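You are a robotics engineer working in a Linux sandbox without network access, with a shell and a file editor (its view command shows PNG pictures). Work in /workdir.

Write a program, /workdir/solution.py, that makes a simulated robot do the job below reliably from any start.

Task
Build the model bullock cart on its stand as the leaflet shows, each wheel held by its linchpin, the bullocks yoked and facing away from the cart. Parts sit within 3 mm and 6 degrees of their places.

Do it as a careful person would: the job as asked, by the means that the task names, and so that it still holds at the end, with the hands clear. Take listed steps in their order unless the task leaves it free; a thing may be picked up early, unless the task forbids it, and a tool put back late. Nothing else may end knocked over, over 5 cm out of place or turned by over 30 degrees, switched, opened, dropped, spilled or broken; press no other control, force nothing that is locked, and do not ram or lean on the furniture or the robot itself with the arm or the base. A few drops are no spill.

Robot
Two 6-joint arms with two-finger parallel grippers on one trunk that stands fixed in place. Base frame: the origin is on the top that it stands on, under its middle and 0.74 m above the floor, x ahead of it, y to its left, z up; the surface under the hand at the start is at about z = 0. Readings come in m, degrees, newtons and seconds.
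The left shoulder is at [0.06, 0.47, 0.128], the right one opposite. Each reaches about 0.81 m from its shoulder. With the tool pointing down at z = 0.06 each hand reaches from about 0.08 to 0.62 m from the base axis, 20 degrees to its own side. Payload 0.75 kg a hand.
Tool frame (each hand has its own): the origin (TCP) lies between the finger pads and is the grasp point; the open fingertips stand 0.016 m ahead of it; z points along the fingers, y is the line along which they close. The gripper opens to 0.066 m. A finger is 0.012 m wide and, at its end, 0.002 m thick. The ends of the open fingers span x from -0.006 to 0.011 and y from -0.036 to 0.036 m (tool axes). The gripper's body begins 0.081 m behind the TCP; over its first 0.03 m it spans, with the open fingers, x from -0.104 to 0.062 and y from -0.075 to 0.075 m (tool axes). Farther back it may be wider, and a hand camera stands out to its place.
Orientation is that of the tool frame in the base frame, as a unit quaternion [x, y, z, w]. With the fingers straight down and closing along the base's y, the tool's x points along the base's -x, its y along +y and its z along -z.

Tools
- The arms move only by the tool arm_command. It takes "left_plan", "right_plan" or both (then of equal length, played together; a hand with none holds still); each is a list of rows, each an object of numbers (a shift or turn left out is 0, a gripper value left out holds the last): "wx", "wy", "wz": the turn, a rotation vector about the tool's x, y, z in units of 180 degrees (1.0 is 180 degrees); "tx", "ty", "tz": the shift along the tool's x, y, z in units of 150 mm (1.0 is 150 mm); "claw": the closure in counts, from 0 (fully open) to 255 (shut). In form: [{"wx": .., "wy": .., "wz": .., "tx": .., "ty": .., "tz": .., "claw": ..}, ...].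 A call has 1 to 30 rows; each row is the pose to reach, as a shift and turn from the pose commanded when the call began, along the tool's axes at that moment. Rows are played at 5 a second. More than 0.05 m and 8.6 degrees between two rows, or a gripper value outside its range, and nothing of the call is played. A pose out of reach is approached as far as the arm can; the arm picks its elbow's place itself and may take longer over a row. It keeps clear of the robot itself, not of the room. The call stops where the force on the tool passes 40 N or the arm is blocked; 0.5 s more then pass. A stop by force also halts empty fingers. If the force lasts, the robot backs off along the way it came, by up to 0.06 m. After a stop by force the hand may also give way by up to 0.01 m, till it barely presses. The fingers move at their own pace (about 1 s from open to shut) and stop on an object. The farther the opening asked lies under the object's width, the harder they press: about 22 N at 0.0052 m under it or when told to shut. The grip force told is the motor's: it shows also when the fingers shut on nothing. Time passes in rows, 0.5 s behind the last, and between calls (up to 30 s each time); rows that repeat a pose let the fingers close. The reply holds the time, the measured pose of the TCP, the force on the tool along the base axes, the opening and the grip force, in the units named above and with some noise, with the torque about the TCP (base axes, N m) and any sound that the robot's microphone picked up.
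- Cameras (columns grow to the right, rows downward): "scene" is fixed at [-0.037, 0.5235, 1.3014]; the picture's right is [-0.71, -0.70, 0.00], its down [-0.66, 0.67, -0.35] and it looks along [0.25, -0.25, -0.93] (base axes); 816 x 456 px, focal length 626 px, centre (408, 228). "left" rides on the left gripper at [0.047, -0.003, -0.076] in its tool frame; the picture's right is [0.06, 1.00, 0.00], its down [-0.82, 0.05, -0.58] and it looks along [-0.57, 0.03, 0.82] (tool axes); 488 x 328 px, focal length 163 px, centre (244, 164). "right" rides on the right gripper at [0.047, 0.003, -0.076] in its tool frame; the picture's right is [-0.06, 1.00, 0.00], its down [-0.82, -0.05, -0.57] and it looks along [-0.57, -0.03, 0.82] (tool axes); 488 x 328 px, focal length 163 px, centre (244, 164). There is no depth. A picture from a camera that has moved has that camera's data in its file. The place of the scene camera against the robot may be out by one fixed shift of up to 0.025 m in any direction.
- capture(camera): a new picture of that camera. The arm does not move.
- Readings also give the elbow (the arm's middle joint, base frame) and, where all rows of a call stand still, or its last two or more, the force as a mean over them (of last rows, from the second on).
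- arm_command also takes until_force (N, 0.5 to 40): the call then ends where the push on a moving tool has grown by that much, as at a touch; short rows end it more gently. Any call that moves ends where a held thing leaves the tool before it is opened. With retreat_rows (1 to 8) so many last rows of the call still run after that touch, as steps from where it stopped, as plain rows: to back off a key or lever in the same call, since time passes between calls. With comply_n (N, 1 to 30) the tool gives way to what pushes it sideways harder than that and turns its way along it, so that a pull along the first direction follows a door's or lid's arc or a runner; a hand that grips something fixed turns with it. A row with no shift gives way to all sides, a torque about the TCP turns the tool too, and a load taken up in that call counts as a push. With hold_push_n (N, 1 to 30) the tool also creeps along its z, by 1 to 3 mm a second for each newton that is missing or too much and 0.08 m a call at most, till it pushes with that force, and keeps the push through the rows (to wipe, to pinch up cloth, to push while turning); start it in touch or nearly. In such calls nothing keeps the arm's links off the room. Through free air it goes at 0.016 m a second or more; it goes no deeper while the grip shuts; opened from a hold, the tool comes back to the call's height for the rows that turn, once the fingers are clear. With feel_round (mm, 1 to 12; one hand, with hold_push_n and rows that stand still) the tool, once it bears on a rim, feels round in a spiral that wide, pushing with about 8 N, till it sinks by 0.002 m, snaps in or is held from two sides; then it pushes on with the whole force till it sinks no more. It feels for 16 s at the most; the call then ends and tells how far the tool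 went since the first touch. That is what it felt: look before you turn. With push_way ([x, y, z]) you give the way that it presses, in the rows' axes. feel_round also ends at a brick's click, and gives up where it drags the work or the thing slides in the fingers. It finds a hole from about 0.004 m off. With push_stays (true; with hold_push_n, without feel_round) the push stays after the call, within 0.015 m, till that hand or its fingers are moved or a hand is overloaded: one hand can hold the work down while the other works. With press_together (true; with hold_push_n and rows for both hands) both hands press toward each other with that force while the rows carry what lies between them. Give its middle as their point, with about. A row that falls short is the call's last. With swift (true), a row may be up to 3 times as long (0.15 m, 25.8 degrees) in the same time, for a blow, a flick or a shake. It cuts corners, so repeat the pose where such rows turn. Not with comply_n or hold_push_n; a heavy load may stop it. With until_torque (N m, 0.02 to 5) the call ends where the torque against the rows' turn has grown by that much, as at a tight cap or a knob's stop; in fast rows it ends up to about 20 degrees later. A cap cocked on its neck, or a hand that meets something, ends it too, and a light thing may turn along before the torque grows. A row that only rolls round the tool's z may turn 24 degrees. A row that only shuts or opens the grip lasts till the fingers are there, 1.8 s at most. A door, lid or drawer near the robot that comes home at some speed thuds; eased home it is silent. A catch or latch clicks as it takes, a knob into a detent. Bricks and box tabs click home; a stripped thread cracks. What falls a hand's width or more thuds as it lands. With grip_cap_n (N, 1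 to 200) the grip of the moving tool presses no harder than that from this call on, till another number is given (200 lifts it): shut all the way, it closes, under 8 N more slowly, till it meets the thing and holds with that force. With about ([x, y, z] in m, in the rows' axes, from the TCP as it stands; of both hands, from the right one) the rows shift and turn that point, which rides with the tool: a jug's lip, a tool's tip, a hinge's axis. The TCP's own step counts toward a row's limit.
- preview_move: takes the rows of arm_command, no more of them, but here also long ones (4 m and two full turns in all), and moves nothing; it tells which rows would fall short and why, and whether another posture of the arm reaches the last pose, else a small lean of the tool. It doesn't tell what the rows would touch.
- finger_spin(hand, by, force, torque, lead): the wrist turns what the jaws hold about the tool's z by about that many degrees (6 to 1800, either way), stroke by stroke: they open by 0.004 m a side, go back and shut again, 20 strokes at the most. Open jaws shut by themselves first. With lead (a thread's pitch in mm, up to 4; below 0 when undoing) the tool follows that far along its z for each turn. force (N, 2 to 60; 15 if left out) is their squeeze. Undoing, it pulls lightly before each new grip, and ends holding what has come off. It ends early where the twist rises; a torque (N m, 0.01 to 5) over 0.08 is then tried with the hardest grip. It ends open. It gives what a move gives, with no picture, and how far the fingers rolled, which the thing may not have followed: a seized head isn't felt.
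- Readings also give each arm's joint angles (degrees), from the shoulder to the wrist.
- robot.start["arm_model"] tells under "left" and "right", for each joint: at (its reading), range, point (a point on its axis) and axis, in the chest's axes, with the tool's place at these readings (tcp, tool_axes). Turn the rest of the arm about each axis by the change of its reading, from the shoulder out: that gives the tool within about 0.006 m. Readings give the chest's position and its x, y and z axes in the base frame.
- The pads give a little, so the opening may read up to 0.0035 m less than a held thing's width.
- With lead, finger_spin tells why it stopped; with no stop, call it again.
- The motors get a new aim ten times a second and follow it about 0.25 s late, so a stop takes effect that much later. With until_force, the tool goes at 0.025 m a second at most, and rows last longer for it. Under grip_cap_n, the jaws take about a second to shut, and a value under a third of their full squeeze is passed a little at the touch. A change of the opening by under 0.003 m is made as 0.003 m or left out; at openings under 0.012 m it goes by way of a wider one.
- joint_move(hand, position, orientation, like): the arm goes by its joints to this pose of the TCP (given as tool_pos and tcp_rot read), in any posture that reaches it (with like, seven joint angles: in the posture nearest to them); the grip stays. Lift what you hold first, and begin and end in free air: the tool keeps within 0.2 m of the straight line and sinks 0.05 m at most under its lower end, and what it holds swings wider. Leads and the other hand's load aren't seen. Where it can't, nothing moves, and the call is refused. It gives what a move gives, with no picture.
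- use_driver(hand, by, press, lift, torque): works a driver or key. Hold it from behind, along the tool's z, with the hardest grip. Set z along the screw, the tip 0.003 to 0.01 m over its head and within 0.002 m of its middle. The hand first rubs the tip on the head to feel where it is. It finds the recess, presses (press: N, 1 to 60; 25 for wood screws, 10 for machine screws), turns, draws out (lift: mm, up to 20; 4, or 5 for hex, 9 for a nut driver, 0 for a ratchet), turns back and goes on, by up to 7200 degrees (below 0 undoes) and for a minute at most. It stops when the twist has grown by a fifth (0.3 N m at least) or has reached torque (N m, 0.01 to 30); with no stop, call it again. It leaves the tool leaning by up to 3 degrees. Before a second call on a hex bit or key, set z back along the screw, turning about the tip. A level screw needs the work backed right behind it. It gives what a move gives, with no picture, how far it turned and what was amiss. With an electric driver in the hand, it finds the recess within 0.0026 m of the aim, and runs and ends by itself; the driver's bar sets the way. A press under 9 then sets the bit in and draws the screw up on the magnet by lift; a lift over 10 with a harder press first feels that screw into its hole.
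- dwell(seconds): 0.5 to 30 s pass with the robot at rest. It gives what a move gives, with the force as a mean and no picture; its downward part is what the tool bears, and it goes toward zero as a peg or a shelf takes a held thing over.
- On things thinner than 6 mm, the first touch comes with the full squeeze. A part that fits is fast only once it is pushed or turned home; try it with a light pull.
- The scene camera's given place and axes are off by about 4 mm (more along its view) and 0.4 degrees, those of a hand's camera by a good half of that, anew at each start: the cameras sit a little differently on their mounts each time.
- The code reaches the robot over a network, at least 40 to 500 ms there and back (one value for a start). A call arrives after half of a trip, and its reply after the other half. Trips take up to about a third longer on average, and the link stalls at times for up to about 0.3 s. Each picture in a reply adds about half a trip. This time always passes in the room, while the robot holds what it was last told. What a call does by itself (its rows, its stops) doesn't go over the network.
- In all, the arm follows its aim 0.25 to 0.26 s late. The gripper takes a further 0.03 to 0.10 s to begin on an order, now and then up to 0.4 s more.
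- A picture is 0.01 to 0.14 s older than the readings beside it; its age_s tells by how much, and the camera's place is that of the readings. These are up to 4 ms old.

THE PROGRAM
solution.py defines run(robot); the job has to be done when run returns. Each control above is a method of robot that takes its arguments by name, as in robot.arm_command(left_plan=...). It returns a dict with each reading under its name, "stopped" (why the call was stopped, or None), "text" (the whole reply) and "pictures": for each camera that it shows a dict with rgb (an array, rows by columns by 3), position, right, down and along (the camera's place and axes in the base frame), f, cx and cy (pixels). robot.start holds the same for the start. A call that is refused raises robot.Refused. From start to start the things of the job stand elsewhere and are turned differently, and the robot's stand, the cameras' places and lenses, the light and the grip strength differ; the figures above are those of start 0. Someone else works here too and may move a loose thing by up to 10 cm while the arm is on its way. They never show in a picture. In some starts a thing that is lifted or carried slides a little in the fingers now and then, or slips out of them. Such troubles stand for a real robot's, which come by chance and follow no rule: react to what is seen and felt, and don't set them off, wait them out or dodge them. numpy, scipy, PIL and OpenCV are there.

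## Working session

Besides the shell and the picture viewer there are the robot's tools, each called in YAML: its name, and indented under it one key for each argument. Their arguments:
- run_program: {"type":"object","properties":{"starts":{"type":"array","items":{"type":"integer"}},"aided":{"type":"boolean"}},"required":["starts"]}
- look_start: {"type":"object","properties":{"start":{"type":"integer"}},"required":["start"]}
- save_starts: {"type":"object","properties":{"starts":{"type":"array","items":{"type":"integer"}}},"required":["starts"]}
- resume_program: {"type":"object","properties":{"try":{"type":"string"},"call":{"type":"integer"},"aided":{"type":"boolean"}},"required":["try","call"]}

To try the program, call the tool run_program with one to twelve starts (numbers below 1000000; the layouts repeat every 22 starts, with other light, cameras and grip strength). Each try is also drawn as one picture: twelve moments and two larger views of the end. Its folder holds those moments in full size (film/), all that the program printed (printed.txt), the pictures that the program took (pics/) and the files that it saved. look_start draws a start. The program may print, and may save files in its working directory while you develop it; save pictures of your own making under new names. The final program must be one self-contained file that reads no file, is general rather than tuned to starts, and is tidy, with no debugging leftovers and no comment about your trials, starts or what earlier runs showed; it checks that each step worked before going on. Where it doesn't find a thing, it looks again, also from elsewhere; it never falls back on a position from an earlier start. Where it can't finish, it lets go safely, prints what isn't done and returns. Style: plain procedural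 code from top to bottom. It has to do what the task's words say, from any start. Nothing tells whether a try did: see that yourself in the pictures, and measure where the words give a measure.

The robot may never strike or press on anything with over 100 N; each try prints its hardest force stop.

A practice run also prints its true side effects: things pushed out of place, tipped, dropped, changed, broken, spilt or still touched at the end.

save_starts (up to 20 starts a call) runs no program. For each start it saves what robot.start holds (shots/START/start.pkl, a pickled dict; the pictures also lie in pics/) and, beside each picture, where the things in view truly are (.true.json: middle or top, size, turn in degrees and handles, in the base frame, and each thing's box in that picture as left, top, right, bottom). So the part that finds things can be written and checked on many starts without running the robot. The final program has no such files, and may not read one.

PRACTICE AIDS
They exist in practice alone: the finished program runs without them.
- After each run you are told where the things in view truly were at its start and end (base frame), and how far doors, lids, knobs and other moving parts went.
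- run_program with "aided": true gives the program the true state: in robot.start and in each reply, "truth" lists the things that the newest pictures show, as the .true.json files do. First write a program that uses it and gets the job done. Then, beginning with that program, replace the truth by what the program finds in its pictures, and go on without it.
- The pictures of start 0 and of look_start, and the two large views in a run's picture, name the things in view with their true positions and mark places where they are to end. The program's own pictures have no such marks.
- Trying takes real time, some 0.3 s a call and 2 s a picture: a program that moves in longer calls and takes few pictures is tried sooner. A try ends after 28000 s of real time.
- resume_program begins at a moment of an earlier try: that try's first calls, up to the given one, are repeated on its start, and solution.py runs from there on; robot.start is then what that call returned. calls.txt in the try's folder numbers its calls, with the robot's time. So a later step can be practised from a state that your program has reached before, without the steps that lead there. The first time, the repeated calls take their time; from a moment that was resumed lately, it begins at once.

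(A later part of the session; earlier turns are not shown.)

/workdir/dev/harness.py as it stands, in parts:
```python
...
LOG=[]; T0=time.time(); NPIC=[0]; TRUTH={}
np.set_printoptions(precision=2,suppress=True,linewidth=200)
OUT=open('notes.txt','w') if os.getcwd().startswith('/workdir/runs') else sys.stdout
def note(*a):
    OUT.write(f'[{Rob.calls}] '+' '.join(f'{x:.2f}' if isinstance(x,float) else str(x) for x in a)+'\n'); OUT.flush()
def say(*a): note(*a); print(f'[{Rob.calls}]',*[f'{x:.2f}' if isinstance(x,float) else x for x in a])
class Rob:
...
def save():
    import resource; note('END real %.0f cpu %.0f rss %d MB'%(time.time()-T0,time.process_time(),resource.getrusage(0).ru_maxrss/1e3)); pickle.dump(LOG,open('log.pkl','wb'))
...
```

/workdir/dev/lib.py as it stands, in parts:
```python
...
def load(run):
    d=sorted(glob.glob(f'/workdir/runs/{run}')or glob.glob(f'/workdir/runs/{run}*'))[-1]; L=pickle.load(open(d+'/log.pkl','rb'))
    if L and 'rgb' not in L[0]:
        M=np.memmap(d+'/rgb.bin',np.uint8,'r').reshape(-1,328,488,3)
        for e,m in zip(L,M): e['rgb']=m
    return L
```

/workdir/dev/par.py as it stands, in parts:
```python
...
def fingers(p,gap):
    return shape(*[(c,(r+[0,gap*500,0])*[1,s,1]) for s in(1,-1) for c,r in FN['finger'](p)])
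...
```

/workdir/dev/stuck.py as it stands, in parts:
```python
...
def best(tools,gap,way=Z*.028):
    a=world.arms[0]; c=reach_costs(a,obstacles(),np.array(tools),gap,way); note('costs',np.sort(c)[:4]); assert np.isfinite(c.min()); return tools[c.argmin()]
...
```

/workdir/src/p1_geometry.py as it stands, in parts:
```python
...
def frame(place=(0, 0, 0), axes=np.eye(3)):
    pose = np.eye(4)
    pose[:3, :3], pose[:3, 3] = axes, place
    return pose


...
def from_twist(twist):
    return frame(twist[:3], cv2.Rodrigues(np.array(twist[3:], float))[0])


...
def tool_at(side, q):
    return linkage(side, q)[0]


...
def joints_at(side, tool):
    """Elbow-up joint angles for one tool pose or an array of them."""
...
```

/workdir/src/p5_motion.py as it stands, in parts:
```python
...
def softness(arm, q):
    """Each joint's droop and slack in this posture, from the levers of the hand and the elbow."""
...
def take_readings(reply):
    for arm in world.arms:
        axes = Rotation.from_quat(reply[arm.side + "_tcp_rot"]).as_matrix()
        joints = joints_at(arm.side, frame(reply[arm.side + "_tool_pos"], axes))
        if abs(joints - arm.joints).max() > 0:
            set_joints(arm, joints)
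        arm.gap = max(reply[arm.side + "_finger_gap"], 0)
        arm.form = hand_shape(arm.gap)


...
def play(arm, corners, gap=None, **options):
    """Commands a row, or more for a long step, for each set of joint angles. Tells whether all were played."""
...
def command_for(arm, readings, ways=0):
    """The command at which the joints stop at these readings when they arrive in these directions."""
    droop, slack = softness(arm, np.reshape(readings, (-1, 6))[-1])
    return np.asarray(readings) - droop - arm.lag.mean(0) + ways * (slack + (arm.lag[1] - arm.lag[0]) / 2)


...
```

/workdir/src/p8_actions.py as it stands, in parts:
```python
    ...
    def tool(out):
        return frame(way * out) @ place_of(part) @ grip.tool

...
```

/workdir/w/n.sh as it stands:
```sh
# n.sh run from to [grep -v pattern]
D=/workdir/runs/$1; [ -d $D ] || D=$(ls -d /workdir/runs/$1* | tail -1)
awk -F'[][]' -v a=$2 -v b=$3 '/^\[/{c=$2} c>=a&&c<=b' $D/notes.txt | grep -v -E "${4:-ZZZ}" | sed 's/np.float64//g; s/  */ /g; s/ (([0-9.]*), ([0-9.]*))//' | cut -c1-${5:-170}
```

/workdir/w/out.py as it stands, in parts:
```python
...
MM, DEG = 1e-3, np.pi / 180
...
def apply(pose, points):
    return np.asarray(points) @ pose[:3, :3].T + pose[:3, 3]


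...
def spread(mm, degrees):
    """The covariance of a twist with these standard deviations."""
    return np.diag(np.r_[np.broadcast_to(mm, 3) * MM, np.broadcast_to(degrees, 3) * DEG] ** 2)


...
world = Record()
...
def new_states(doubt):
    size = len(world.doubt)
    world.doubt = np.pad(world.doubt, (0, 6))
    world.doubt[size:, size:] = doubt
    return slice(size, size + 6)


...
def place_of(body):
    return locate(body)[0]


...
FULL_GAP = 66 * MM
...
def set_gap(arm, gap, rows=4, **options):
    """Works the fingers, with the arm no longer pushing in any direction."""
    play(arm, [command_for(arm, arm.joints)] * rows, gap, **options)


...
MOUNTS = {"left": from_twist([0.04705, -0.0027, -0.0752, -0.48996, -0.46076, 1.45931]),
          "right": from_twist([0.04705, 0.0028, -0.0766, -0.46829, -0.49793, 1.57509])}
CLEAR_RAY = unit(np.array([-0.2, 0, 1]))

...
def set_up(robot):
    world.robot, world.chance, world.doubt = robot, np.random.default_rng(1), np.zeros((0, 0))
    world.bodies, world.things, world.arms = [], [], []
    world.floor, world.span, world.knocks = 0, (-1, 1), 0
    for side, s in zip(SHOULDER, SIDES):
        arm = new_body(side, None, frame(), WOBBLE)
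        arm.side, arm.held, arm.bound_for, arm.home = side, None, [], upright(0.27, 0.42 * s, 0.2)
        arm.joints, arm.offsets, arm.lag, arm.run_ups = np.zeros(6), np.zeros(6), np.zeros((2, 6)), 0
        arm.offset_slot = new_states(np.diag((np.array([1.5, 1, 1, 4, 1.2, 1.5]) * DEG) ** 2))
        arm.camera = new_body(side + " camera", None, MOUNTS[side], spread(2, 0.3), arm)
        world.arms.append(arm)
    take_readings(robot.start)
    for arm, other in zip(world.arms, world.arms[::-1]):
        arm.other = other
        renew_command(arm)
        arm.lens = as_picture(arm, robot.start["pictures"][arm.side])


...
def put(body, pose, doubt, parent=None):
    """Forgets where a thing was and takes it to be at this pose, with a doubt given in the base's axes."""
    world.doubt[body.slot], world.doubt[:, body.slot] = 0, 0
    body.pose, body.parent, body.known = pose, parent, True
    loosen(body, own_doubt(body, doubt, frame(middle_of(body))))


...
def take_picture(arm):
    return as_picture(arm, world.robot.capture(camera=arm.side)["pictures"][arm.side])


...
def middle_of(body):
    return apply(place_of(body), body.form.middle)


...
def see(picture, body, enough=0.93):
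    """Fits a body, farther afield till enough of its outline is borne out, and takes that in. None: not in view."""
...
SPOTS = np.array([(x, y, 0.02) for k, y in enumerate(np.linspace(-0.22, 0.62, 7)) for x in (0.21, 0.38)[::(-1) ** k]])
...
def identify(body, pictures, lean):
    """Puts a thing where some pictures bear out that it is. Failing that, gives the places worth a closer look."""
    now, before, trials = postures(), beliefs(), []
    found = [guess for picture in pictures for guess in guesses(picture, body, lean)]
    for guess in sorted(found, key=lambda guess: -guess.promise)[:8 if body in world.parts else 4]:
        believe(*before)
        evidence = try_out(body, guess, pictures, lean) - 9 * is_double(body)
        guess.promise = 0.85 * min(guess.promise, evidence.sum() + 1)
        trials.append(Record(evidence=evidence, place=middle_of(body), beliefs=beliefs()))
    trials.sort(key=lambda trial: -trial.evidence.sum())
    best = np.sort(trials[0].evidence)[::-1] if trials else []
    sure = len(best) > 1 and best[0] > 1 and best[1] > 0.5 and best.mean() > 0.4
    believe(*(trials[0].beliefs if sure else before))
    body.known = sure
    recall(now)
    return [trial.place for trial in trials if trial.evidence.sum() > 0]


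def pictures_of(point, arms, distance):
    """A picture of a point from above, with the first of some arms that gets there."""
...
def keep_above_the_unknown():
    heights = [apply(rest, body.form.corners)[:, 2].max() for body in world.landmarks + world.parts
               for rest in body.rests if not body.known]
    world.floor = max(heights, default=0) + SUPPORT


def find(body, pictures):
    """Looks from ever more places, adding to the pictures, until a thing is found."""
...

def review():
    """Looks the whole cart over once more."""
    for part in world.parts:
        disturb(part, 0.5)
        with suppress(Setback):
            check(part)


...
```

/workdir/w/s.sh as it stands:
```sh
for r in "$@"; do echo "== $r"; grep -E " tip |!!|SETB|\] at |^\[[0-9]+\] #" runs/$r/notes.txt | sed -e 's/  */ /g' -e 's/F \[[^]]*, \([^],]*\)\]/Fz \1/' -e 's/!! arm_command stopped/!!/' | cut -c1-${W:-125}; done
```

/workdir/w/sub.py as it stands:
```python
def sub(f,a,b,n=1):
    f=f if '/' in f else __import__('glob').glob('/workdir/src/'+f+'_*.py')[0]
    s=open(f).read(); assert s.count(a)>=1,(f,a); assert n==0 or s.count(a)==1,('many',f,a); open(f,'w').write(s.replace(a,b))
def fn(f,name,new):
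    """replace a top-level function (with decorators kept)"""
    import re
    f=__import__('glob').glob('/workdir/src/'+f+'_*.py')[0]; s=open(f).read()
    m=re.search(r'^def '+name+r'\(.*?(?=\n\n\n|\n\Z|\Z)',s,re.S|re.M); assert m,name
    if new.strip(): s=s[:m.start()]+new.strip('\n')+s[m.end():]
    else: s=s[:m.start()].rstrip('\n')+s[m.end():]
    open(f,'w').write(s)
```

```bash
cd /workdir; sed -n '/^def fork/,/^def main/p' runs/034_start36/solution.py | cut -c1-220; W=150 sh w/s.sh 034_start36 034_start43 032_start36 032_start43 | sed -e 's/board \[\([0-9]*\) \([0-9]*\) 7\] t0/B \1 \2/'; grep -n "PIN\b" -A3 src/p2_shapes.py | head; grep -n "def hand_shape" -B14 -A32 src/p2_shapes.py
```

```text
def fork(sign=1,lean=40):
    a=world.arms[0]; pin=S.pin; A=axes(sign); R=(turn(Y,lean*DEG)@turn(Y,np.pi))[:3,:3]
    def tool(x,z): return foot@frame(np.array([x,0,z])*MM,R)@frame(-np.array([-1.4,0,15.7])*MM)
    foot=frame(np.r_[middle_of(pin)[:2],.014],A)
    set_gap(a,.0075); travel(a,tool(-16,45)); look(a,pin); foot=frame(np.r_[middle_of(pin)[:2],.014],A)
    settle(a,line_between(a,tool(-16,40),tool(-14,22)),FINGERTIPS,1,.7*MM,4); look(a,pin); note('est',middle_of(pin)/MM); rep('before')
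    for k in range(1,9):
        x,z=-14+3.2*k,22-1.6*k
        follow(a,line_between(a,place_of(a),tool(x,z),2*MM)); rep(f'at {x:.0f} {z:.0f}')
    shift(a,Z*.04); set_gap(a,.04); refresh()
def main(robot):
== 034_start36
[24] SETBACK something is in the way of the left hand
[25] refresh tip [195.5 463.8 36.1] gap 7.2 Fz 4.7 pin [225 465 20] t2 y97 B 341 444 y-90
== 034_start43
[26] before tip [206.6 516.9 39.8] gap 7.7 Fz 19.6 pin [226 524 20] t0 y50 B 348 452 y-91
[28] at -11 20 tip [211. 517.8 38.6] gap 7.7 Fz 18.0 pin [230 527 20] t0 y49 B 352 452 y-92
[30] at -8 19 tip [214. 517.6 37.3] gap 7.7 Fz 21.0 pin [234 530 20] t0 y48 B 354 453 y-93
[32] at -4 17 tip [217.2 518. 35.6] gap 7.7 Fz 18.5 pin [238 532 20] t1 y47 B 357 454 y-94
[34] at -1 16 tip [217.8 517.3 30.7] gap 7.7 Fz 3.7 pin [244 536 20] t1 y46 B 361 455 y-95
[36] at 2 14 tip [220.6 517.3 30.2] gap 7.9 Fz 0.4 pin [247 538 20] t2 y45 B 363 455 y-96
[38] at 5 12 tip [222. 517.7 28.5] gap 8.1 Fz 9.6 pin [252 540 19] t4 y44 B 366 456 y-97
[40] at 8 11 tip [227.9 517.4 27. ] gap 7.7 Fz 3.6 pin [256 544 20] t7 y43 B 368 457 y-98
[42] at 12 9 tip [229.2 516.4 24.1] gap 7.7 Fz 3.4 pin [258 547 20] t8 y42 B 370 459 y-99
[45] refresh tip [227.8 516.1 59.2] gap 39.6 Fz 3.4 pin [257 547 20] t18 y44 B 370 459 y-99
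== 032_start36
[28] at grip [-0.32 0.34 -0.58 0.05 0.11 -0.78]
[30] !! in row 7 (left hand): the held thing left the tool; the commanded pose is now the measured one t: 52.7 left joints allow a turn about the tool
[32] tilted tip [219.3 466.4 21. ] gap 0.0 Fz -0.5 pin [225 450 20] t7 y100 B 341 436 y-86
[35] left tip [241.3 467.5 47.7] gap 23.9 Fz -1.2 pin [224 450 20] t1 y100 B 341 436 y-86
[39] over tip [224.9 449.7 42. ] gap 6.1 Fz 5.5 pin [224 450 20] t1 y100 B 341 436 y-86
[40] !! in row 4 (left hand): the force on the tool passed its limit at 45 N (the readings are from after the stop); the commanded pose is now the mea
[41] pressed tip [228.2 449.3 39.3] gap 6.1 Fz 0.4 pin [224 450 20] t3 y100 B 341 436 y-86
[45] up tip [227.9 448.7 70.1] gap 30.0 Fz -0.9 pin [224 450 20] t2 y100 B 341 436 y-86
[52] over tip [224.4 449.5 42.8] gap 6.1 Fz 4.2 pin [224 450 20] t2 y100 B 341 436 y-86
[53] !! in row 4 (left hand): the force on the tool passed its limit at 40 N (the readings are from after the stop); the commanded pose is now the mea
[54] pressed tip [228.4 449. 39.2] gap 5.9 Fz -1.4 pin [226 449 20] t4 y100 B 342 436 y-86
[58] up tip [229.6 450.8 68.8] gap 30.0 Fz -1.1 pin [226 449 20] t1 y100 B 342 436 y-86
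[65] over tip [227.2 448.2 41.7] gap 6.1 Fz 5.0 pin [226 449 20] t1 y100 B 342 436 y-86
[66] !! in row 4 (left hand): the force on the tool passed its limit at 42 N (the readings are from after the stop); the commanded pose is now the mea
[67] pressed tip [230.8 449. 39.2] gap 5.9 Fz -3.4 pin [226 449 20] t3 y100 B 343 436 y-86
[71] up tip [228.6 449.2 70. ] gap 30.0 Fz 2.7 pin [226 449 20] t1 y100 B 343 435 y-86
== 032_start43
[28] at grip [-0.19 -0.71 -0.38 0.18 -0.28 2.05]
[31] tilted tip [227.2 516.8 23. ] gap 13.5 Fz 6.9 pin [226 519 20] t23 y53 B 348 449 y-90
[34] left tip [250.1 515.9 50.2] gap 24.4 Fz 1.0 pin [226 518 20] t21 y53 B 348 448 y-90
[38] over tip [232.3 518.6 42. ] gap 4.9 Fz 5.4 pin [226 518 20] t21 y53 B 348 448 y-90
[39] !! in row 14 (left hand): the force on the tool passed its limit at 41 N (the readings are from after the stop); the commanded pose is now the me
[40] pressed tip [231.5 521.7 13.6] gap 4.9 Fz 5.1 pin [220 507 20] t1 y53 B 349 441 y-88
[44] up tip [231.3 520.1 43.1] gap 30.0 Fz 0.5 pin [220 506 20] t1 y53 B 349 441 y-88
[49] over tip [221. 505.7 41.6] gap 6.0 Fz 5.1 pin [220 506 20] t1 y53 B 349 441 y-88
[50] !! in row 4 (left hand): the force on the tool passed its limit at 45 N (the readings are from after the stop); the commanded pose is now the mea
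[51] pressed tip [224.3 506.4 37.3] gap 6.0 Fz 0.2 pin [220 506 20] t2 y53 B 349 441 y-88
[55] up tip [224.8 506.2 67.3] gap 30.0 Fz 1.4 pin [220 508 20] t1 y53 B 349 442 y-88
[60] over tip [220.9 507.8 41.4] gap 5.9 Fz 4.3 pin [220 508 20] t1 y53 B 349 442 y-88
[61] !! in row 4 (left hand): the force on the tool passed its limit at 50 N (the readings are from after the stop); the commanded pose is now the mea
[62] pressed tip [223.9 508.7 37.2] gap 5.9 Fz 0.2 pin [221 508 20] t3 y53 B 349 442 y-88
[66] up tip [223.9 508.2 67.3] gap 29.9 Fz 1.0 pin [221 508 20] t2 y53 B 349 442 y-88
32:PIN = shape(
33-    ("brass", lathe([(0.5, 0), (1.15, 2.2), (1.15, 12.7)])),
34-    ("brass", lathe([(2.75, 12.7), (2.75, 19.9)])),
35-    ("brass", lathe([(2.9, 19.9), (6, 23), (6, 34.1), (3.1, 37.1)])))
74-
75-def finger_ring(z, outer=None):
76-    back = TIP[2] - z
77-    near, far, inner, outer = -1.4 - 0.36 * back, 8.9 + 0.19 * back, 0.1 * back - 0.1, outer or 0.8 + 0.48 * back
78-    return [(near, inner, z), (far, inner, z), (far, outer, z), (near, outer, z)]
79-
80-
81-FINGER_END = np.array([finger_ring(TIP[2]), finger_ring(-25)])
82-FINGER_ROOT = [np.array([finger_ring(-25), finger_ring(-42, 25), finger_ring(-58, 25)]),
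83-               lathe([(10, 7.3), (10, 26.5)], (16, 0, -50.5), axis=1, corners=12), box(-19, 18.5, 7.6, 26, -81, -57)]
84-PALM = [box(-25, 20, -78, 78, -103, -74), box(-105, -25, -22, 22, -135, -88), box(-32, 32, -32, 32, -200, -103)]
85-CAMERA_BOX = box(20, 60, -12, 12, -111, -74)
86-
87-
88:def hand_shape(gap):
89-    pieces = [("black", FINGER_END)] + [("", rings) for rings in FINGER_ROOT]
90-    fingers = [(paint, (rings + Y * gap / 2 / MM) * (1, s, 1)) for s in SIDES for paint, rings in pieces]
91-    return shape(*fingers, *[("", rings) for rings in PALM])
92-
93-
94-def balls(solids, spacing, radius):
95-    """Balls (x, y, z, radius) in metres that cover some solids."""
96-    points = np.vstack([surface_points(rings, spacing) for rings in solids])
97-    return np.c_[points, np.full(len(points), radius)] * MM
98-
99-
100-FINGER_BALLS = np.vstack([balls([np.array([finger_ring(TIP[2]), finger_ring(0)])], 3, 0),
101-                          balls([np.array([finger_ring(0), finger_ring(-25)])], 5, 1.5), balls(FINGER_ROOT, 12, 5)])
102-PALM_BALLS = balls(PALM + [CAMERA_BOX], 20, 10)
103-BASE_BALLS = balls([lathe([(105, 0), (105, 7)]), lathe([(75, 7), (75, 80)]), lathe([(50, 80), (50, 180)])], 7, 0)
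104-
105-
106-def hand_balls(gap):
107-    finger = FINGER_BALLS + (0, gap / 2, 0, 0)
108-    return np.vstack([finger, finger * (1, -1, 1, 1), PALM_BALLS])
109-
110-
111-def skin(form):
112-    """Balls that cover a shape, closer together on its small solids and along its sharp edges."""
113-    sharp = form.kind == CREASE
114-    lines = [np.linspace(a, b, int(norm(a - b) / (2 * MM)), endpoint=False)
115-             for a, b in zip(form.starts[sharp], form.ends[sharp])]
116-    faces = [balls([solid.rings / MM], np.clip(solid.radius / MM / 12, 2.5, 7), 0) for solid in form.solids]
117-    return np.vstack(faces + [np.c_[line, np.zeros(len(line))] for line in lines])
```

```bash
cd /workdir; awk '{printf "%s:%s:%s ",$1,int($2),substr($4,1,1)}' runs/039_start41/calls.txt | cut -c1-1500; echo; ls runs/039_start41/pics | grep png | tr '\n' ' ' | cut -c1-1500; echo; sh w/n.sh 040_start41 45 93 'pic|settle|views' 130 | head -40
```

```text
1:0:j 2:1:j 3:4:a 4:5:c 5:6:a 6:6:c 7:8:a 8:8:c 9:10:a 10:10:c 11:13:a 12:13:j 13:16:a 14:16:c 15:20:a 16:20:c 17:23:a 18:23:c 19:25:a 20:25:c 21:26:a 22:27:c 23:28:a 24:28:c 25:30:a 26:30:c 27:32:a 28:32:c 29:35:a 30:36:j 31:38:a 32:39:c 33:40:a 34:41:c 35:42:a 36:42:c 37:44:a 38:44:c 39:46:a 40:46:c 41:48:a 42:48:c 43:50:a 44:50:c 45:52:a 46:52:c 47:54:a 48:54:c 49:56:a 50:56:c 51:88:a 52:88:c 53:90:a 54:95:a 55:95:c 56:97:a 57:97:c 58:101:a 59:101:c 60:102:a 61:105:a 62:105:c 63:113:a 64:113:c 65:118:a 66:118:c 67:120:c 68:123:a 69:123:c 70:126:a 71:126:c 72:130:a 73:130:c 74:133:a 75:134:c 76:139:a 77:140:j 78:142:a 79:142:c 80:147:a 81:148:c 82:148:c 83:153:a 84:154:j 85:157:a 86:157:c 87:162:a 88:162:c 89:163:c 90:167:a 91:167:c 92:168:c 93:173:a 94:173:c 95:174:c 96:180:a 97:181:c 98:182:c 99:187:a 100:187:c 101:189:c 102:193:a 103:194:j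 104:197:a 105:197:c 106:203:a 107:203:c 108:204:c 109:206:a 110:207:c 111:208:c 112:217:a 113:223:a 114:223:c 115:225:c 116:228:a 117:228:c 118:229:c 119:238:a 120:243:a 121:243:c 122:244:c 123:251:a 124:252:j 125:260:a 126:262:a 127:263:a 128:265:a 129:268:a 130:269:a 131:269:c 132:271:a 133:271:c 134:274:a 135:274:c 136:276:a 137:283:a 138:285:a 139:285:c 140:288:a 141:288:c 142:291:a 143:295:a 144:298:a 145:298:c 146:300:a 147:302:a 148:302:c 149:309:a 150:309:c 151:314:a 152:314:c 153:315:c 154:320:a 155:320:c 156:321:c 157:329:a 158:329:c 159:330:c 160:332:a 161:333:c 162:334:c 163:339:a 164:339:c 165:340:c 166:346:a 167:347:j 168

000_left.png 000_right.png 000_scene.png 004_left.png 007_left.png 009_right.png 011_right.png 017_right.png 019_right.png 022_right.png 024_right.png 026_right.png 029_right.png 031_right.png 033_right.png 038_left.png 041_left.png 043_left.png 045_left.png 048_left.png 050_left.png 052_left.png 055_left.png 057_left.png 059_left.png 062_left.png 066_left.png 068_left.png 071_left.png 074_left.png 077_left.png 079_right.png 080_left.png 083_right.png 085_right.png 088_right.png 091_right.png 096_left.png 098_right.png 099_left.png 104_left.png 107_right.png 108_left.png 110_right.png 111_left.png 114_right.png 115_left.png 117_right.png 118_left.png 121_right.png 122_left.png 126_left.png 129_right.png 130_left.png 132_right.png 133_left.png 137_right.png 138_left.png 140_right.png 141_left.png 146_right.png 147_left.png 157_left.png 159_left.png 162_left.png 166_left.png 168_left.png 173_left.png 176_left.png 179_left.png 181_right.png 182_left.png 184_right.png 185_left.png 188_right.png 189_left.png 191_right.png 192_left.png 194_right.png 195_left.png 201_left.png 203_right.png 204_left.png 208_right.png 209_left.png 211_right.png 212_left.png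 214_right.png 215_left.png 217_right.png 218_left.png 223_left.png 225_right.png 226_left.png 230_right.png 231_left.png 233_right.png 234_left.png 236_right.png 237_left.png 239_right.png 240_left.png 251_left.png 253_left.png 255_left.png 259_left.png 261_left.png 265_left.png 268_left.png 270_left.png 273_right.png 274_left.png 

[50] identify stand True [8.2 7.64 6.98 6.43 5.9 5.55 4.96 4.81 4.58 4.41 4.22 1.73] [331.93 201.71 38.88]
[50] identify first board True [6.31 5.89 5.88 5.31 5.15 4.82 4.54 4.29 4.17 3.8 3.59 3.24] [317.34 -65.31 6.5 ]
[50] identify second board True [7.14 6.61 6.35 5.03 4.25 3.25 2.97 2.38 2.1 0.35] [341.21 448.59 7. ]
[50] identify bed True [8.11 8.06 7.54 7.31 6.9 ] [310.73 14.69 33.44]
[50] identify white bullock True [4.61 3.41 3.11 2.96 1.83] [393.41 368.8 48.25]
[50] identify black bullock True [2.72 1.37 1.25 1. 0.68] [386.84 -40.72 46.12]
[50] identify yoke True [4.29 3.79 2.95 2.56] [ 244.99 -125.8 25.94]
[50] identify left rail True [5.11 4.55 3.56 2.02 1.38] [ 400.35 -155.37 24.78]
[50] identify right rail True [3.95 3.23 2.53 2.13 1.34] [ 393.33 -100.5 24.16]
[50] identify left wheel True [3.22 3.03 2.84 2.4 ] [401.11 523.9 44.46]
[50] identify right wheel True [2.59 2.48 2.2 1.94] [401.08 449.17 44.05]
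[50] identify doll True [3.11 2.73 1.84] [190.04 525.16 20.41]
[50] identify left linchpin True [1.55 1.07 0.88 0.66] [231.18 594. 5.53]
[50] identify right linchpin True [2.06 0.84] [182.68 407.7 6.71]
[50] CHECKPOINT 50 survey real 210
[52] plan left wheel left w 5.20 [ 0. -1. 0.] 16 1.41 0 [-0. 0. -1.]
[60] at grip [-0.2 0.61 0.15 -0.03 0.24 -0.3 ]
[61] gap 4.20 5.20
[63] lifted [-0.4 -0.01 1.53 -0.34 -0.26 -0.3 ] 4.20
[63] CHECKPOINT 63 left wheel real 226
[63] held 0.80 5.74
[63] seat left 0.80 [-0. -0.01 -1. ]
[68] shown 1 0.42
[73] CHECKPOINT 73 standoff real 243
[75] aim 8.80 doubt 0.35 0.32 [55.46 8.69 1.13]
[78] aim 0.74 doubt 0.33 0.28 [43.64 0.55 0.25]
[81] entered [22.41 0.52 0.27] hand [ 0.05 22.36 0.56 -0.14 0.21 -0.23]
[84] entered [-0.32 0.57 0.2 ] hand [ 0.28 -0.42 0.44 -0.19 0.22 0.06]
[89] released True [-0.12 0.8 0.06] 0.30
[89] CHECKPOINT 89 left wheel done real 257
[93] END real 261 cpu 191 rss 300 MB
```

```bash
cd /workdir; python3 - <<'EOF'
from PIL import Image
n=['077_left','079_right','080_left','083_right','085_right','088_right','091_right','096_left','098_right','104_left','107_right','114_right']
W=Image.new('RGB',(4*366,3*246))
for k,x in enumerate(n): W.paste(Image.open(f'runs/039_start41/pics/{x}.png').resize((366,246)),(k%4*366,k//4*246))
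W.save('w/a.png')
EOF
```

```text
(no output)
```

View /workdir/w/a.png

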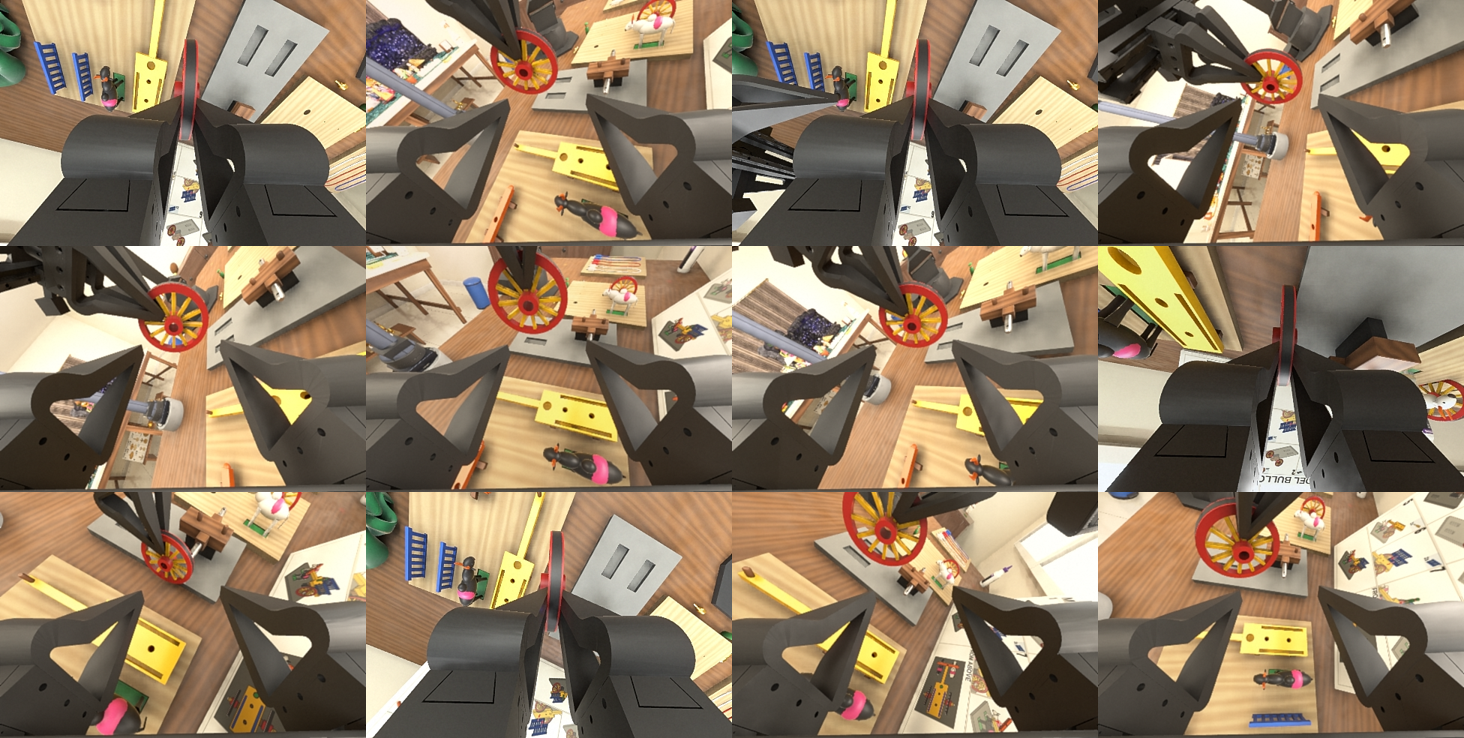

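```bash
cd /workdir; cat runs/039_start41/pics/079_right.json | tr -d ' \n' | cut -c1-700; echo; cat w/rp.py; cat src/p4_filter.py
```

```text
{"position":[0.4082,-0.026,0.2448],"right":[0.8029,0.3944,-0.4471],"down":[0.1149,-0.8382,-0.5331],"along":[-0.585,0.3766,-0.7183],"f":163.3,"cx":244.0,"cy":164.0,"age_s":0.03}

import sys; sys.path.insert(0,'/workdir/dev')
from harness import *
import harness
def boot():
    lib.renew_command=lambda a:None
    set_up(Record(start=pickle.load(open('/workdir/shots/0/start.pkl','rb')))); list_things()
    return {b.name:b for b in world.bodies}
def pic_at(L,i,B,state=True):
    e=L[i]
    if state: restore(e['state'])
    p=as_picture(B[e['side']],dict(rgb=e['rgb'],f=e['f'],cx=e['centre'][0]+.5,cy=e['centre'][1]+.5)); p.n=len(LOG); LOG.append(dict(fits=[])); return p
if __name__=='__main__':
    B=boot(); L=load(sys.argv[1]); b=B[sys.argv[3]]; ims=[]
    for i in map(int,sys.argv[2].split(',')):
        p=pic_at(L,i,B); p0=b.pose.copy(); t=time.time(); ok=see(p,b); C=frame((TIP-5*Z)*MM)
        print(i,ok,to_twist(inv(C)@b.pose@inv(p0)@C)*U6,'%.1fs'%(time.time()-t)); ims.append(zoom(p,LOG[-1]['fits'][-1:],330,pad=22))
    tile(ims,5)


# ---------------------------------------------------------------- what is where
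# One Kalman filter holds the pose of every body (hands, cameras, things) and the errors of the
# joint readings. A body's pose is kept in the frame of its parent: a hand, the stand or none.

world = Record()
WOBBLE = spread(0.3, 0.12)


def new_states(doubt):
    size = len(world.doubt)
    world.doubt = np.pad(world.doubt, (0, 6))
    world.doubt[size:, size:] = doubt
    return slice(size, size + 6)


def new_body(name, form, pose, doubt, parent=None):
    body = Record(name=name, form=form, pose=pose, parent=parent, slot=new_states(doubt),
                  side=None, known=True, misses=0)
    world.bodies.append(body)
    return body


def locate(body):
    """A body's pose in the base frame, and its twist per unit of each state of the filter."""
    above, slope = locate(body.parent) if body.parent else (frame(), np.zeros((6, len(world.doubt))))
    if body.side:
        above = tool_at(body.side, body.joints + body.offsets)
        slope[:, body.offset_slot] = jacobian(body.side, body.joints + body.offsets)
    slope = adjoint(inv(body.pose)) @ slope
    slope[:, body.slot] += np.eye(6)
    return above @ body.pose, slope


def place_of(body):
    return locate(body)[0]


def relative(base, body):
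    """As locate, but in the frame of another body."""
    (base_pose, base_slope), (pose, slope) = locate(base), locate(body)
    pose = inv(base_pose) @ pose
    return pose, slope - adjoint(inv(pose)) @ base_slope


def shift_states(change):
    for body in world.bodies:
        body.pose = body.pose @ from_twist(change[body.slot])
        if body.side:
            body.offsets = body.offsets + change[body.offset_slot]


def blend(measure, matrix, vector):
    """Takes in normal equations for a twist; measure() gives that twist and its slope."""
    done = np.zeros(len(world.doubt))
    for _ in range(3):
        twist, slope = measure()
        gain = world.doubt @ slope.T @ inv(np.eye(6) + matrix @ slope @ world.doubt @ slope.T)
        change = gain @ (vector + matrix @ (slope @ done - twist))
        shift_states(change - done)
        done = change
    doubt = world.doubt - gain @ matrix @ slope @ world.doubt
    world.doubt = (doubt + doubt.T) / 2


def own_doubt(body, doubt, about):
    """A doubt that is given in the frame about, in the body's own frame."""
    carry = adjoint(inv(place_of(body)) @ about)
    return carry @ doubt @ carry.T


def loosen(body, doubt):
    world.doubt[body.slot, body.slot] += doubt


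def attach(body, parent):
    """Makes a body, where it is now, ride with a new parent."""
    body.pose, slope = relative(parent, body) if parent else locate(body)
    body.parent = parent
    carry = np.eye(len(world.doubt))
    carry[body.slot] = slope
    world.doubt = carry @ world.doubt @ carry.T


def set_joints(arm, joints):
    """New readings. The part of their error that depends on the posture fades into a new one."""
    kept = np.exp(-abs(joints - arm.joints).sum() / 1.0 - 0.01)
    arm.joints, arm.pose = joints, from_twist(kept * to_twist(arm.pose))
    world.doubt[arm.slot] *= kept
    world.doubt[:, arm.slot] *= kept
    world.doubt[arm.slot, arm.slot] += (1 - kept**2) * WOBBLE


def take_fit(picture, body, fit):
    """Takes a fit into the filter, trusting it no further than the model and the lens allow."""
    middle = fit.edges.points.mean(0)
    distance = norm(middle) / MM
    sight = frame(middle, Rotation.align_vectors([middle], [Z])[0].as_matrix())
    carry = adjoint(inv(fit.anchor) @ sight)
    floor = carry @ spread(distance * np.array([6e-4, 6e-4, 2e-3]), 0.08) @ carry.T
    weight = 1 / (1 + fit.count / 300)
    soften = inv(np.eye(6) + weight * fit.matrix @ floor) * weight

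    def measure():
        pose, slope = relative(picture.arm.camera, body)
        return to_twist(inv(fit.anchor) @ pose), slope

    blend(measure, soften @ fit.matrix, soften @ fit.vector)


def blockers_in(picture, but):
    """The shapes, with their poses in the camera's frame, that may hide the body but."""
    view = inv(place_of(picture.arm.camera))
    return [(body.form, view @ place_of(body)) for body in world.bodies
            if body.form and body.known and body is not but]


def best_fit(picture, form, expected, doubt, blockers):
    """The best fit of a shape within a doubt, or None if too little of it would be in view."""
    edges = outline(picture, form, expected, blockers)
    if len(edges.uv) < 10:
        return None
    wide = np.percentile(((edges.slope @ doubt) * edges.slope).sum(1), 90) ** 0.5
    starts = [expected] * int(wide < 3) + (rough_fits(picture, form, expected, doubt, blockers) if wide > 0.8 else [])
    fits = [fit for fit in (fine_fit(picture, form, start, expected, doubt, blockers) for start in starts) if fit]
    for fit in fits:
        off = to_twist(inv(expected @ frame(form.middle)) @ fit.pose @ frame(form.middle))
        off = adjoint(frame(form.middle)) @ off
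        fit.surprise = off @ np.linalg.solve(doubt + spread(0.1, 0.05), off)
        fit.score = (fit.merit - CHANCE_MERIT) * min(fit.edges.weight.sum() / edges.weight.sum(), 1.25)
        fit.score -= fit.surprise / 300
        fit.evidence = (fit.merit - CHANCE_MERIT) * fit.edges.weight.sum() ** 0.5 - 1
    return max(fits, key=lambda fit: fit.score, default=None)


def fit_body(picture, body, extra=0):
    """Fits a body near where the filter expects it, give or take an extra doubt."""
    expected, slope = relative(picture.arm.camera, body)
    return best_fit(picture, body.form, expected, slope @ world.doubt @ slope.T + extra, blockers_in(picture, body))
```

save_starts:
  starts: [41]

```text
shots/41: start.pkl, pics/000_scene.true.json, pics/000_right.true.json, pics/000_left.true.json
```

```bash
cd /workdir; cat > w/replay.py <<'EOF'
"""passive replay of an unlogged try: replay.py RUN START NPICS"""
import sys,glob,json; sys.path.insert(0,'/workdir/dev')
from harness import *
from PIL import Image
run,n,N=sys.argv[1],sys.argv[2],int(sys.argv[3])
st=pickle.load(open(f'/workdir/shots/{n}/start.pkl','rb')); files=[f for f in sorted(glob.glob(f'/workdir/runs/{run}/pics/*.png'),key=lambda f:int(f.split('/')[-1].split('_')[0])) if '/000_' not in f]
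def cam(d): return frame(d['position'],Rotation.from_matrix(np.c_[d['right'],d['down'],d['along']]).as_matrix())
class Fake:
    Refused=KeyError; start=st; k=0
    def __init__(s):
        s.tool={a:frame(st[a+'_tool_pos'],Rotation.from_quat(st[a+'_tcp_rot']).as_matrix()) for a in SHOULDER}; s.gap={a:.066 for a in SHOULDER}
        s.mount={a:inv(s.tool[a])@cam(st['pictures'][a]) for a in SHOULDER}
    def reply(s):
        r=dict(stopped=None,text='')
        for a in SHOULDER: r.update({a+'_tool_pos':s.tool[a][:3,3],a+'_tcp_rot':Rotation.from_matrix(s.tool[a][:3,:3]).as_quat(),a+'_finger_gap':s.gap[a]})
        return r
    def joint_move(s,**k): return s.reply()
    def preview_move(s,**k): return s.reply()
    def arm_command(s,**k):
        for a in world.arms:
            if a.side+'_plan' in k:
                r=k[a.side+'_plan'][-1]; t=tool_at(a.side,a.command)@from_twist(np.array([r[x] for x in('tx','ty','tz','wx','wy','wz')])*np.repeat([.15,np.pi],3))
                q=joints_at(a.side,t); q=q+softness(a,q)[0]
                if abs(q-a.joints).max()>.012: s.tool[a.side]=tool_at(a.side,q)
                if 'claw' in r: s.gap[a.side]=.066*(1-r['claw']/255) or .0042
        return s.reply()
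    def capture(s,camera):
        if s.k>=N: raise SystemExit
        f=files[s.k]; note('FILE',f.split('/')[-1],camera); assert camera in f; s.k+=1
        d=json.load(open(f[:-3]+'json')); d['rgb']=np.array(Image.open(f).convert('RGB')); s.tool[camera]=cam(d)@inv(s.mount[camera]); take_readings(s.reply())
        return dict(pictures={camera:d})
def settle(arm,line,*a,**k): play(arm,[command_for(arm,line[-1])])
lib.settle=settle; lib.off_line=lambda *a:0 if sum(1 for e in LOG if e.get('close'))>=0 and F.flip() else 1
Fake.c=0
def flip(s): s.c+=1; return s.c%2==0
Fake.flip=flip
os.makedirs('/workdir/runs/rp',exist_ok=True); os.chdir('/workdir/runs/rp'); open('rgb.bin','w').close()
import harness; harness.OUT=open('notes.txt','w'); F=Fake()
try: lib.run(Rob(F))
finally: save()
EOF
export OMP_NUM_THREADS=1; timeout 560 python3 w/replay.py 039_start41 41 50 2>&1 | tail -3; grep -v "FILE\|views" runs/rp/notes.txt | cut -c1-140 | tail -50
```

```text
    import resource; note('END real %.0f cpu %.0f rss %d MB'%(time.time()-T0,time.process_time(),resource.getrusage(0).ru_maxrss/1e3)); pickle.dump(LOG,open('log.pkl','wb'))
                                                                                                                                        ~~~~~~~~~~~^^^^^^^^^^^^^^^^^^^^^^^^^^
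AttributeError: Can't get local object 'Rob.__getattr__.<locals>.f'
[50] identify stand True [ 8.6   7.21  6.84  6.28  6.1   5.96  5.73  4.68 -3.31 -3.74 -3.79 -3.89] [292.64 220.6   38.8 ]
[50] identify first board True [ 7.25  6.19  5.51  4.64  4.31  3.47  2.93 -1.58 -1.63 -1.95 -2.36] [342.97 459.7    6.95]
[50] identify second board True [ 6.26  5.88  5.83  4.7   4.05  4.04  3.8  -2.54 -3.02 -3.13 -3.24 -3.33] [294.9  -46.31   6.73]
[50] identify bed True [ 8.08  7.34  7.18  6.87 -2.31] [283.18  32.72  33.18]
[50] identify white bullock True [ 4.2   4.1   3.16  1.79 -2.62] [398.68 382.62  47.78]
[50] identify black bullock True [ 2.7   1.22  0.69  0.58 -2.94] [363.01 -18.07  45.52]
[50] identify yoke True [ 3.84  2.75  2.31 -2.46 -2.61] [ 226.06 -112.15   24.46]
[50] identify left rail True [ 4.55  4.05  2.28  1.56 -1.11] [ 383.95 -132.41   23.24]
[50] identify right rail True [ 3.9   2.62  2.19 -1.63 -2.1 ] [372.79 -78.17  25.33]
[50] identify left wheel True [3.68 3.44 3.14 2.77 2.71] [399.98 538.68  43.13]
[50] identify right wheel True [3.1  2.88 2.71 2.53] [402.85 463.01  43.59]
[50] identify doll True [2.88 2.35 2.01] [188.4  529.83  20.23]
[50] identify left linchpin True [1.67 1.39 0.98 0.82] [227.5  599.98   4.96]
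[50] identify right linchpin True [1.33 1.24] [186.37 411.22   9.1 ]
[50] CHECKPOINT 50 survey real 169
[52]  pic22 l left wheel n234 s0.91 m0.76 e4.8 x3 
[52] plan left wheel left w 5.20 [ 0. -1.  0.] 16 1.41 0 [-0.    0.01 -1.  ]
[55]  pic23 l left wheel n186 s0.91 m0.74 e4.0 x5 
[57]  pic24 l left wheel n206 s0.92 m0.77 e4.7 x1 
[59]  pic25 l left wheel n234 s0.92 m0.77 e5.0 x1 
[59] at grip [ 0.07 -0.01 -0.46 -0.03  0.04 -0.26]
[60] gap 4.20 5.20
[62]  pic26 l left wheel n188 s0.91 m0.77 e4.3 x0 
[62] lifted [-0.03 -0.04  0.28 -0.02 -0.61  0.07] 4.20
[62] CHECKPOINT 62 left wheel real 170
[62] held 0.71 5.72
[62] seat left 0.71 [ 0.01  0.   -1.  ]
[64]  pic27 l second board n85 s0.80 m0.59 e1.5 x9 WIDE 
[64]  pic27 l left wheel n190 s0.93 m0.74 e3.9 x0 
[66]  pic28 r stand n136 s0.46 m0.33 e-1.3 x5 WIDE REJECT
[66]  pic28 r first board n88 s0.59 m0.41 e-0.4 x12 WIDE REJECT
[66]  pic28 r second board n67 s0.86 m0.66 e1.7 x10 WIDE 
[66]  pic28 r left wheel n107 s0.36 m0.23 e-2.9 x4 WIDE REJECT
[67]  pic29 l left wheel n191 s0.94 m0.75 e4.0 x0 
[67] shown 0 0.53
[69]  pic30 r stand n205 s0.62 m0.42 e-0.0 x3 WIDE 
[69]  pic30 r left wheel n132 s0.50 m0.36 e-0.8 x12 WIDE REJECT
[69] END real 174 cpu 177 rss 308 MB
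```

```bash
cd /workdir; python3 - <<'EOF'
from PIL import Image,ImageDraw
import json,numpy as np
n=['004_left','011_right','017_right','019_right','022_right','024_right','038_left','041_left','043_left','045_left','077_left','079_right']
W=Image.new('RGB',(4*366,3*246))
for k,x in enumerate(n):
    im=Image.open(f'runs/039_start41/pics/{x}.png').convert('RGB'); d=json.load(open(f'runs/039_start41/pics/{x}.json')); D=ImageDraw.Draw(im)
    R=np.array([d['right'],d['down'],d['along']])
    for c,col in (((.335,.202),'lime'),((.283,.214),'magenta')):
        a=np.radians(5); P=[np.r_[c+np.array([[np.cos(a),-np.sin(a)],[np.sin(a),np.cos(a)]])@(u,v),.016] for u,v in((-.12,-.06),(.12,-.06),(.12,.06),(-.12,.06),(-.12,-.06))]
        Q=[R@(p-d['position']) for p in P]; D.line([(244+d['f']*q[0]/q[2],164+d['f']*q[1]/q[2]) for q in Q],fill=col)
    D.text((3,3),x,fill='cyan'); W.paste(im.resize((366,246)),(k%4*366,k//4*246))
W.save('w/a.png')
EOF
```

```text
(no output)
```

View /workdir/w/a.png

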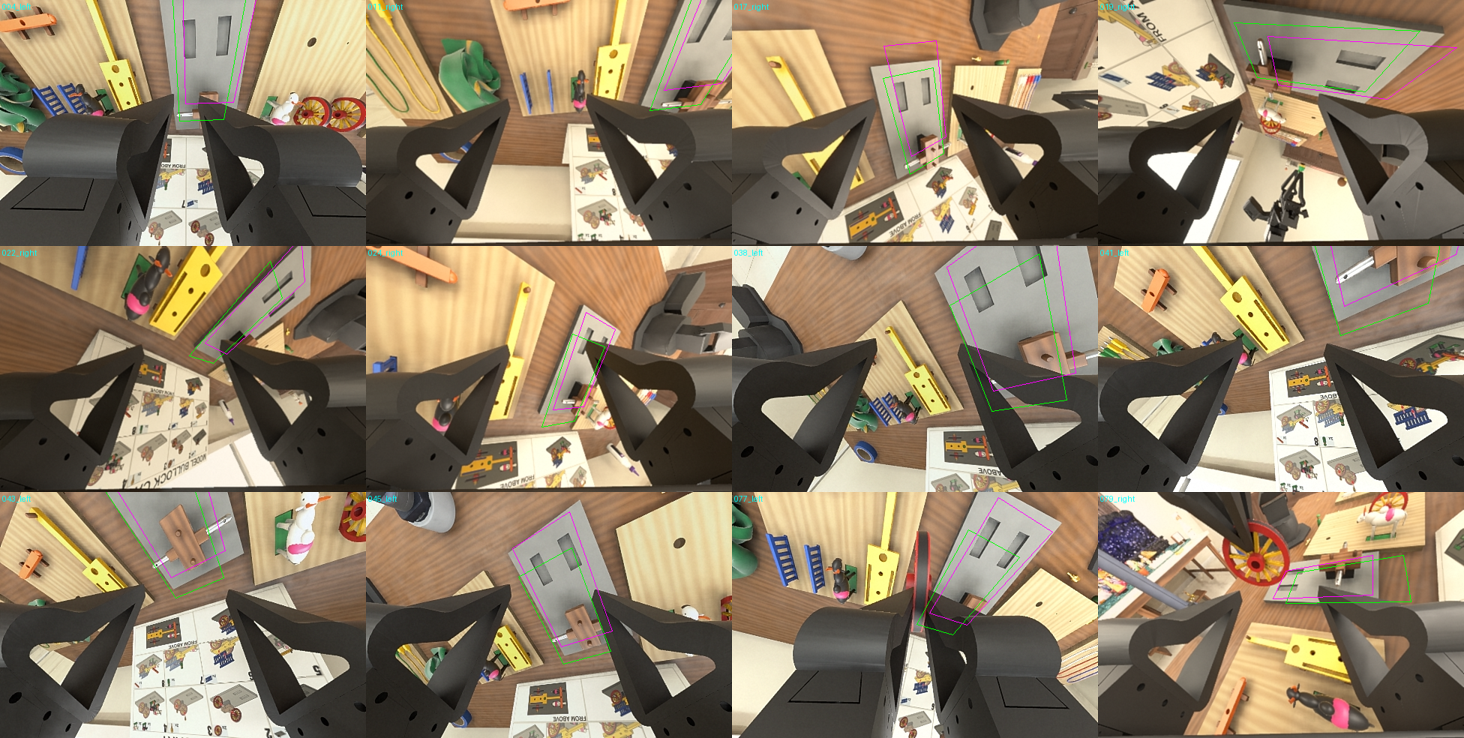

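```bash
cd /workdir; grep -hE "identify (stand|first board|second board) True" runs/03[5-8]*/notes.txt runs/040_start41/notes.txt runs/027*/notes.txt | sed -e 's/.*identify //' -e 's/ True \[/ /' -e 's/\].*//' | awk '{print $1,$(NF-2),$(NF-1),$NF}' | sort -k4,4n | head -14; sed -n 1,60p src/p1_geometry.py | grep -n "def spread" -A6; grep -n "def spread" -A6 src/p1*
```

```text
stand 4.72 -4.7 -6.02
second 2.71 0.28 -0.3
first 1.95 1.07 0.27
second 2.38 2.1 0.35
second 2.6 1.79 0.67
first 2.04 1.97 0.73
first 2.45 2.44 0.75
first 2.51 2.34 0.79
second 4.28 1.32 0.84
first 2.69 2.42 0.94
first 2.09 1.5 1.1
second 1.47 1.18 1.11
first 1.91 1.51 1.24
second 3.74 2.53 1.32
58:def spread(mm, degrees):
59-    """The covariance of a twist with these standard deviations."""
60-    return np.diag(np.r_[np.broadcast_to(mm, 3) * MM, np.broadcast_to(degrees, 3) * DEG] ** 2)
58:def spread(mm, degrees):
59-    """The covariance of a twist with these standard deviations."""
60-    return np.diag(np.r_[np.broadcast_to(mm, 3) * MM, np.broadcast_to(degrees, 3) * DEG] ** 2)
61-
62-
63-# ---------------------------------------------------------------- arm kinematics
64-
```

```bash
cd /workdir; cat > w/e6.py <<'EOF'
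import sys; sys.path.insert(0,'w')
from sub import *
sub('p6x','''    body.known = sure
''','''    body.known, body.disputed = sure, sure and best[-1] < -1.5
''')
fn('p6x','survey','''
def forget():
    """Drops what earlier pictures told, except how the finished parts sit."""
    world.doubt *= np.kron(np.eye(len(world.doubt) // 6), np.ones((6, 6)))
    for arm in world.arms:
        arm.offsets, arm.camera.pose = np.zeros(6), MOUNTS[arm.side]
        world.doubt[arm.offset_slot, arm.offset_slot] = READING_DOUBT
        world.doubt[arm.camera.slot, arm.camera.slot] = MOUNT_DOUBT
    for body in world.things:
        body.known = body in world.parts and body.done


def tour():
    """Pictures of the whole table from both hands, whose cameras first measure their own fingers."""
    keep_above_the_unknown()
    pictures = []
    for arm in world.arms:
        for gap in (20 * MM, FULL_GAP):
            set_gap(arm, gap)
            picture = take_picture(arm)
            see(picture, arm, 0)
        pictures.append(picture)
    left, right = world.arms
    for arm, spots in ((right, SPOTS[SPOTS[:, 1] < 0.25][::-1]), (left, SPOTS[SPOTS[:, 1] > 0.05])):
        for spot in spots:
            pictures += pictures_of(spot, [arm], 0.23)
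    return pictures


def survey():
    """Finds the stand, the boards and the loose parts. If the pictures disagree, a thing has moved: it starts anew."""
    for _ in range(3):
        forget()
        pictures = tour()
        for mark in world.landmarks:
            find(mark, pictures)
        if not any(mark.disputed for mark in world.landmarks):
            break
        say("survey disputed")
    # The leaflet leans away behind all three, and other things lie to either side of them.
    corners = np.vstack([apply(place_of(mark), mark.form.corners) for mark in world.landmarks])
    world.span = corners[:, 1].min() - 0.02, corners[:, 1].max() + 0.06
    put(world.leaflet, frame((corners[:, 0].max() + 0.01, middle_of(world.stand)[1], 0)), spread(1, 1))
    for part in sorted(world.parts, key=lambda part: -part.form.radius):
        if not part.done:
            find(part, pictures)
    # Where the parts lie now, the boards have slots and rests.
    taken = [apply(place_of(part), part.cover[:, :3])[:, :2] for part in world.parts]
    world.uneven = cKDTree(np.vstack(taken + [world.uneven.data]))
''')
sub('p6','''CLEAR_RAY =''','''MOUNT_DOUBT, READING_DOUBT = spread(2, 0.3), np.diag((np.array([1.5, 1, 1, 4, 1.2, 1.5]) * DEG) ** 2)
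CLEAR_RAY =''')
sub('p6','new_states(np.diag((np.array([1.5, 1, 1, 4, 1.2, 1.5]) * DEG) ** 2))','new_states(READING_DOUBT)')
sub('p6','MOUNTS[side], spread(2, 0.3), arm)','MOUNTS[side], MOUNT_DOUBT, arm)')
sub('p6','world.floor, world.span, world.knocks = 0, (-1, 1), 0','world.floor, world.span, world.knocks, world.uneven = 0, (-1, 1), 0, cKDTree([(0, 0)])')
sub('p9','''                    review()
''','''                    if part.tries % 6 == 0 and not any(arm.held for arm in world.arms):
                        survey()
                    review()
''')
EOF
python3 w/e6.py; python3 w/build.py w/out.py
cat > solution.py <<'EOF'
import sys; sys.path.insert(0,'/workdir/dev')
from harness import *
def run(robot):
    _c=lib.checkpoint
    def cp(t=''):
        _c(t)
        if t=='right wheel done': raise SystemError
    lib.checkpoint=cp
    try: lib.run(Rob(robot))
    except SystemError: pass
    finally: save()
EOF
```

```text
unused []
2206 lines
```

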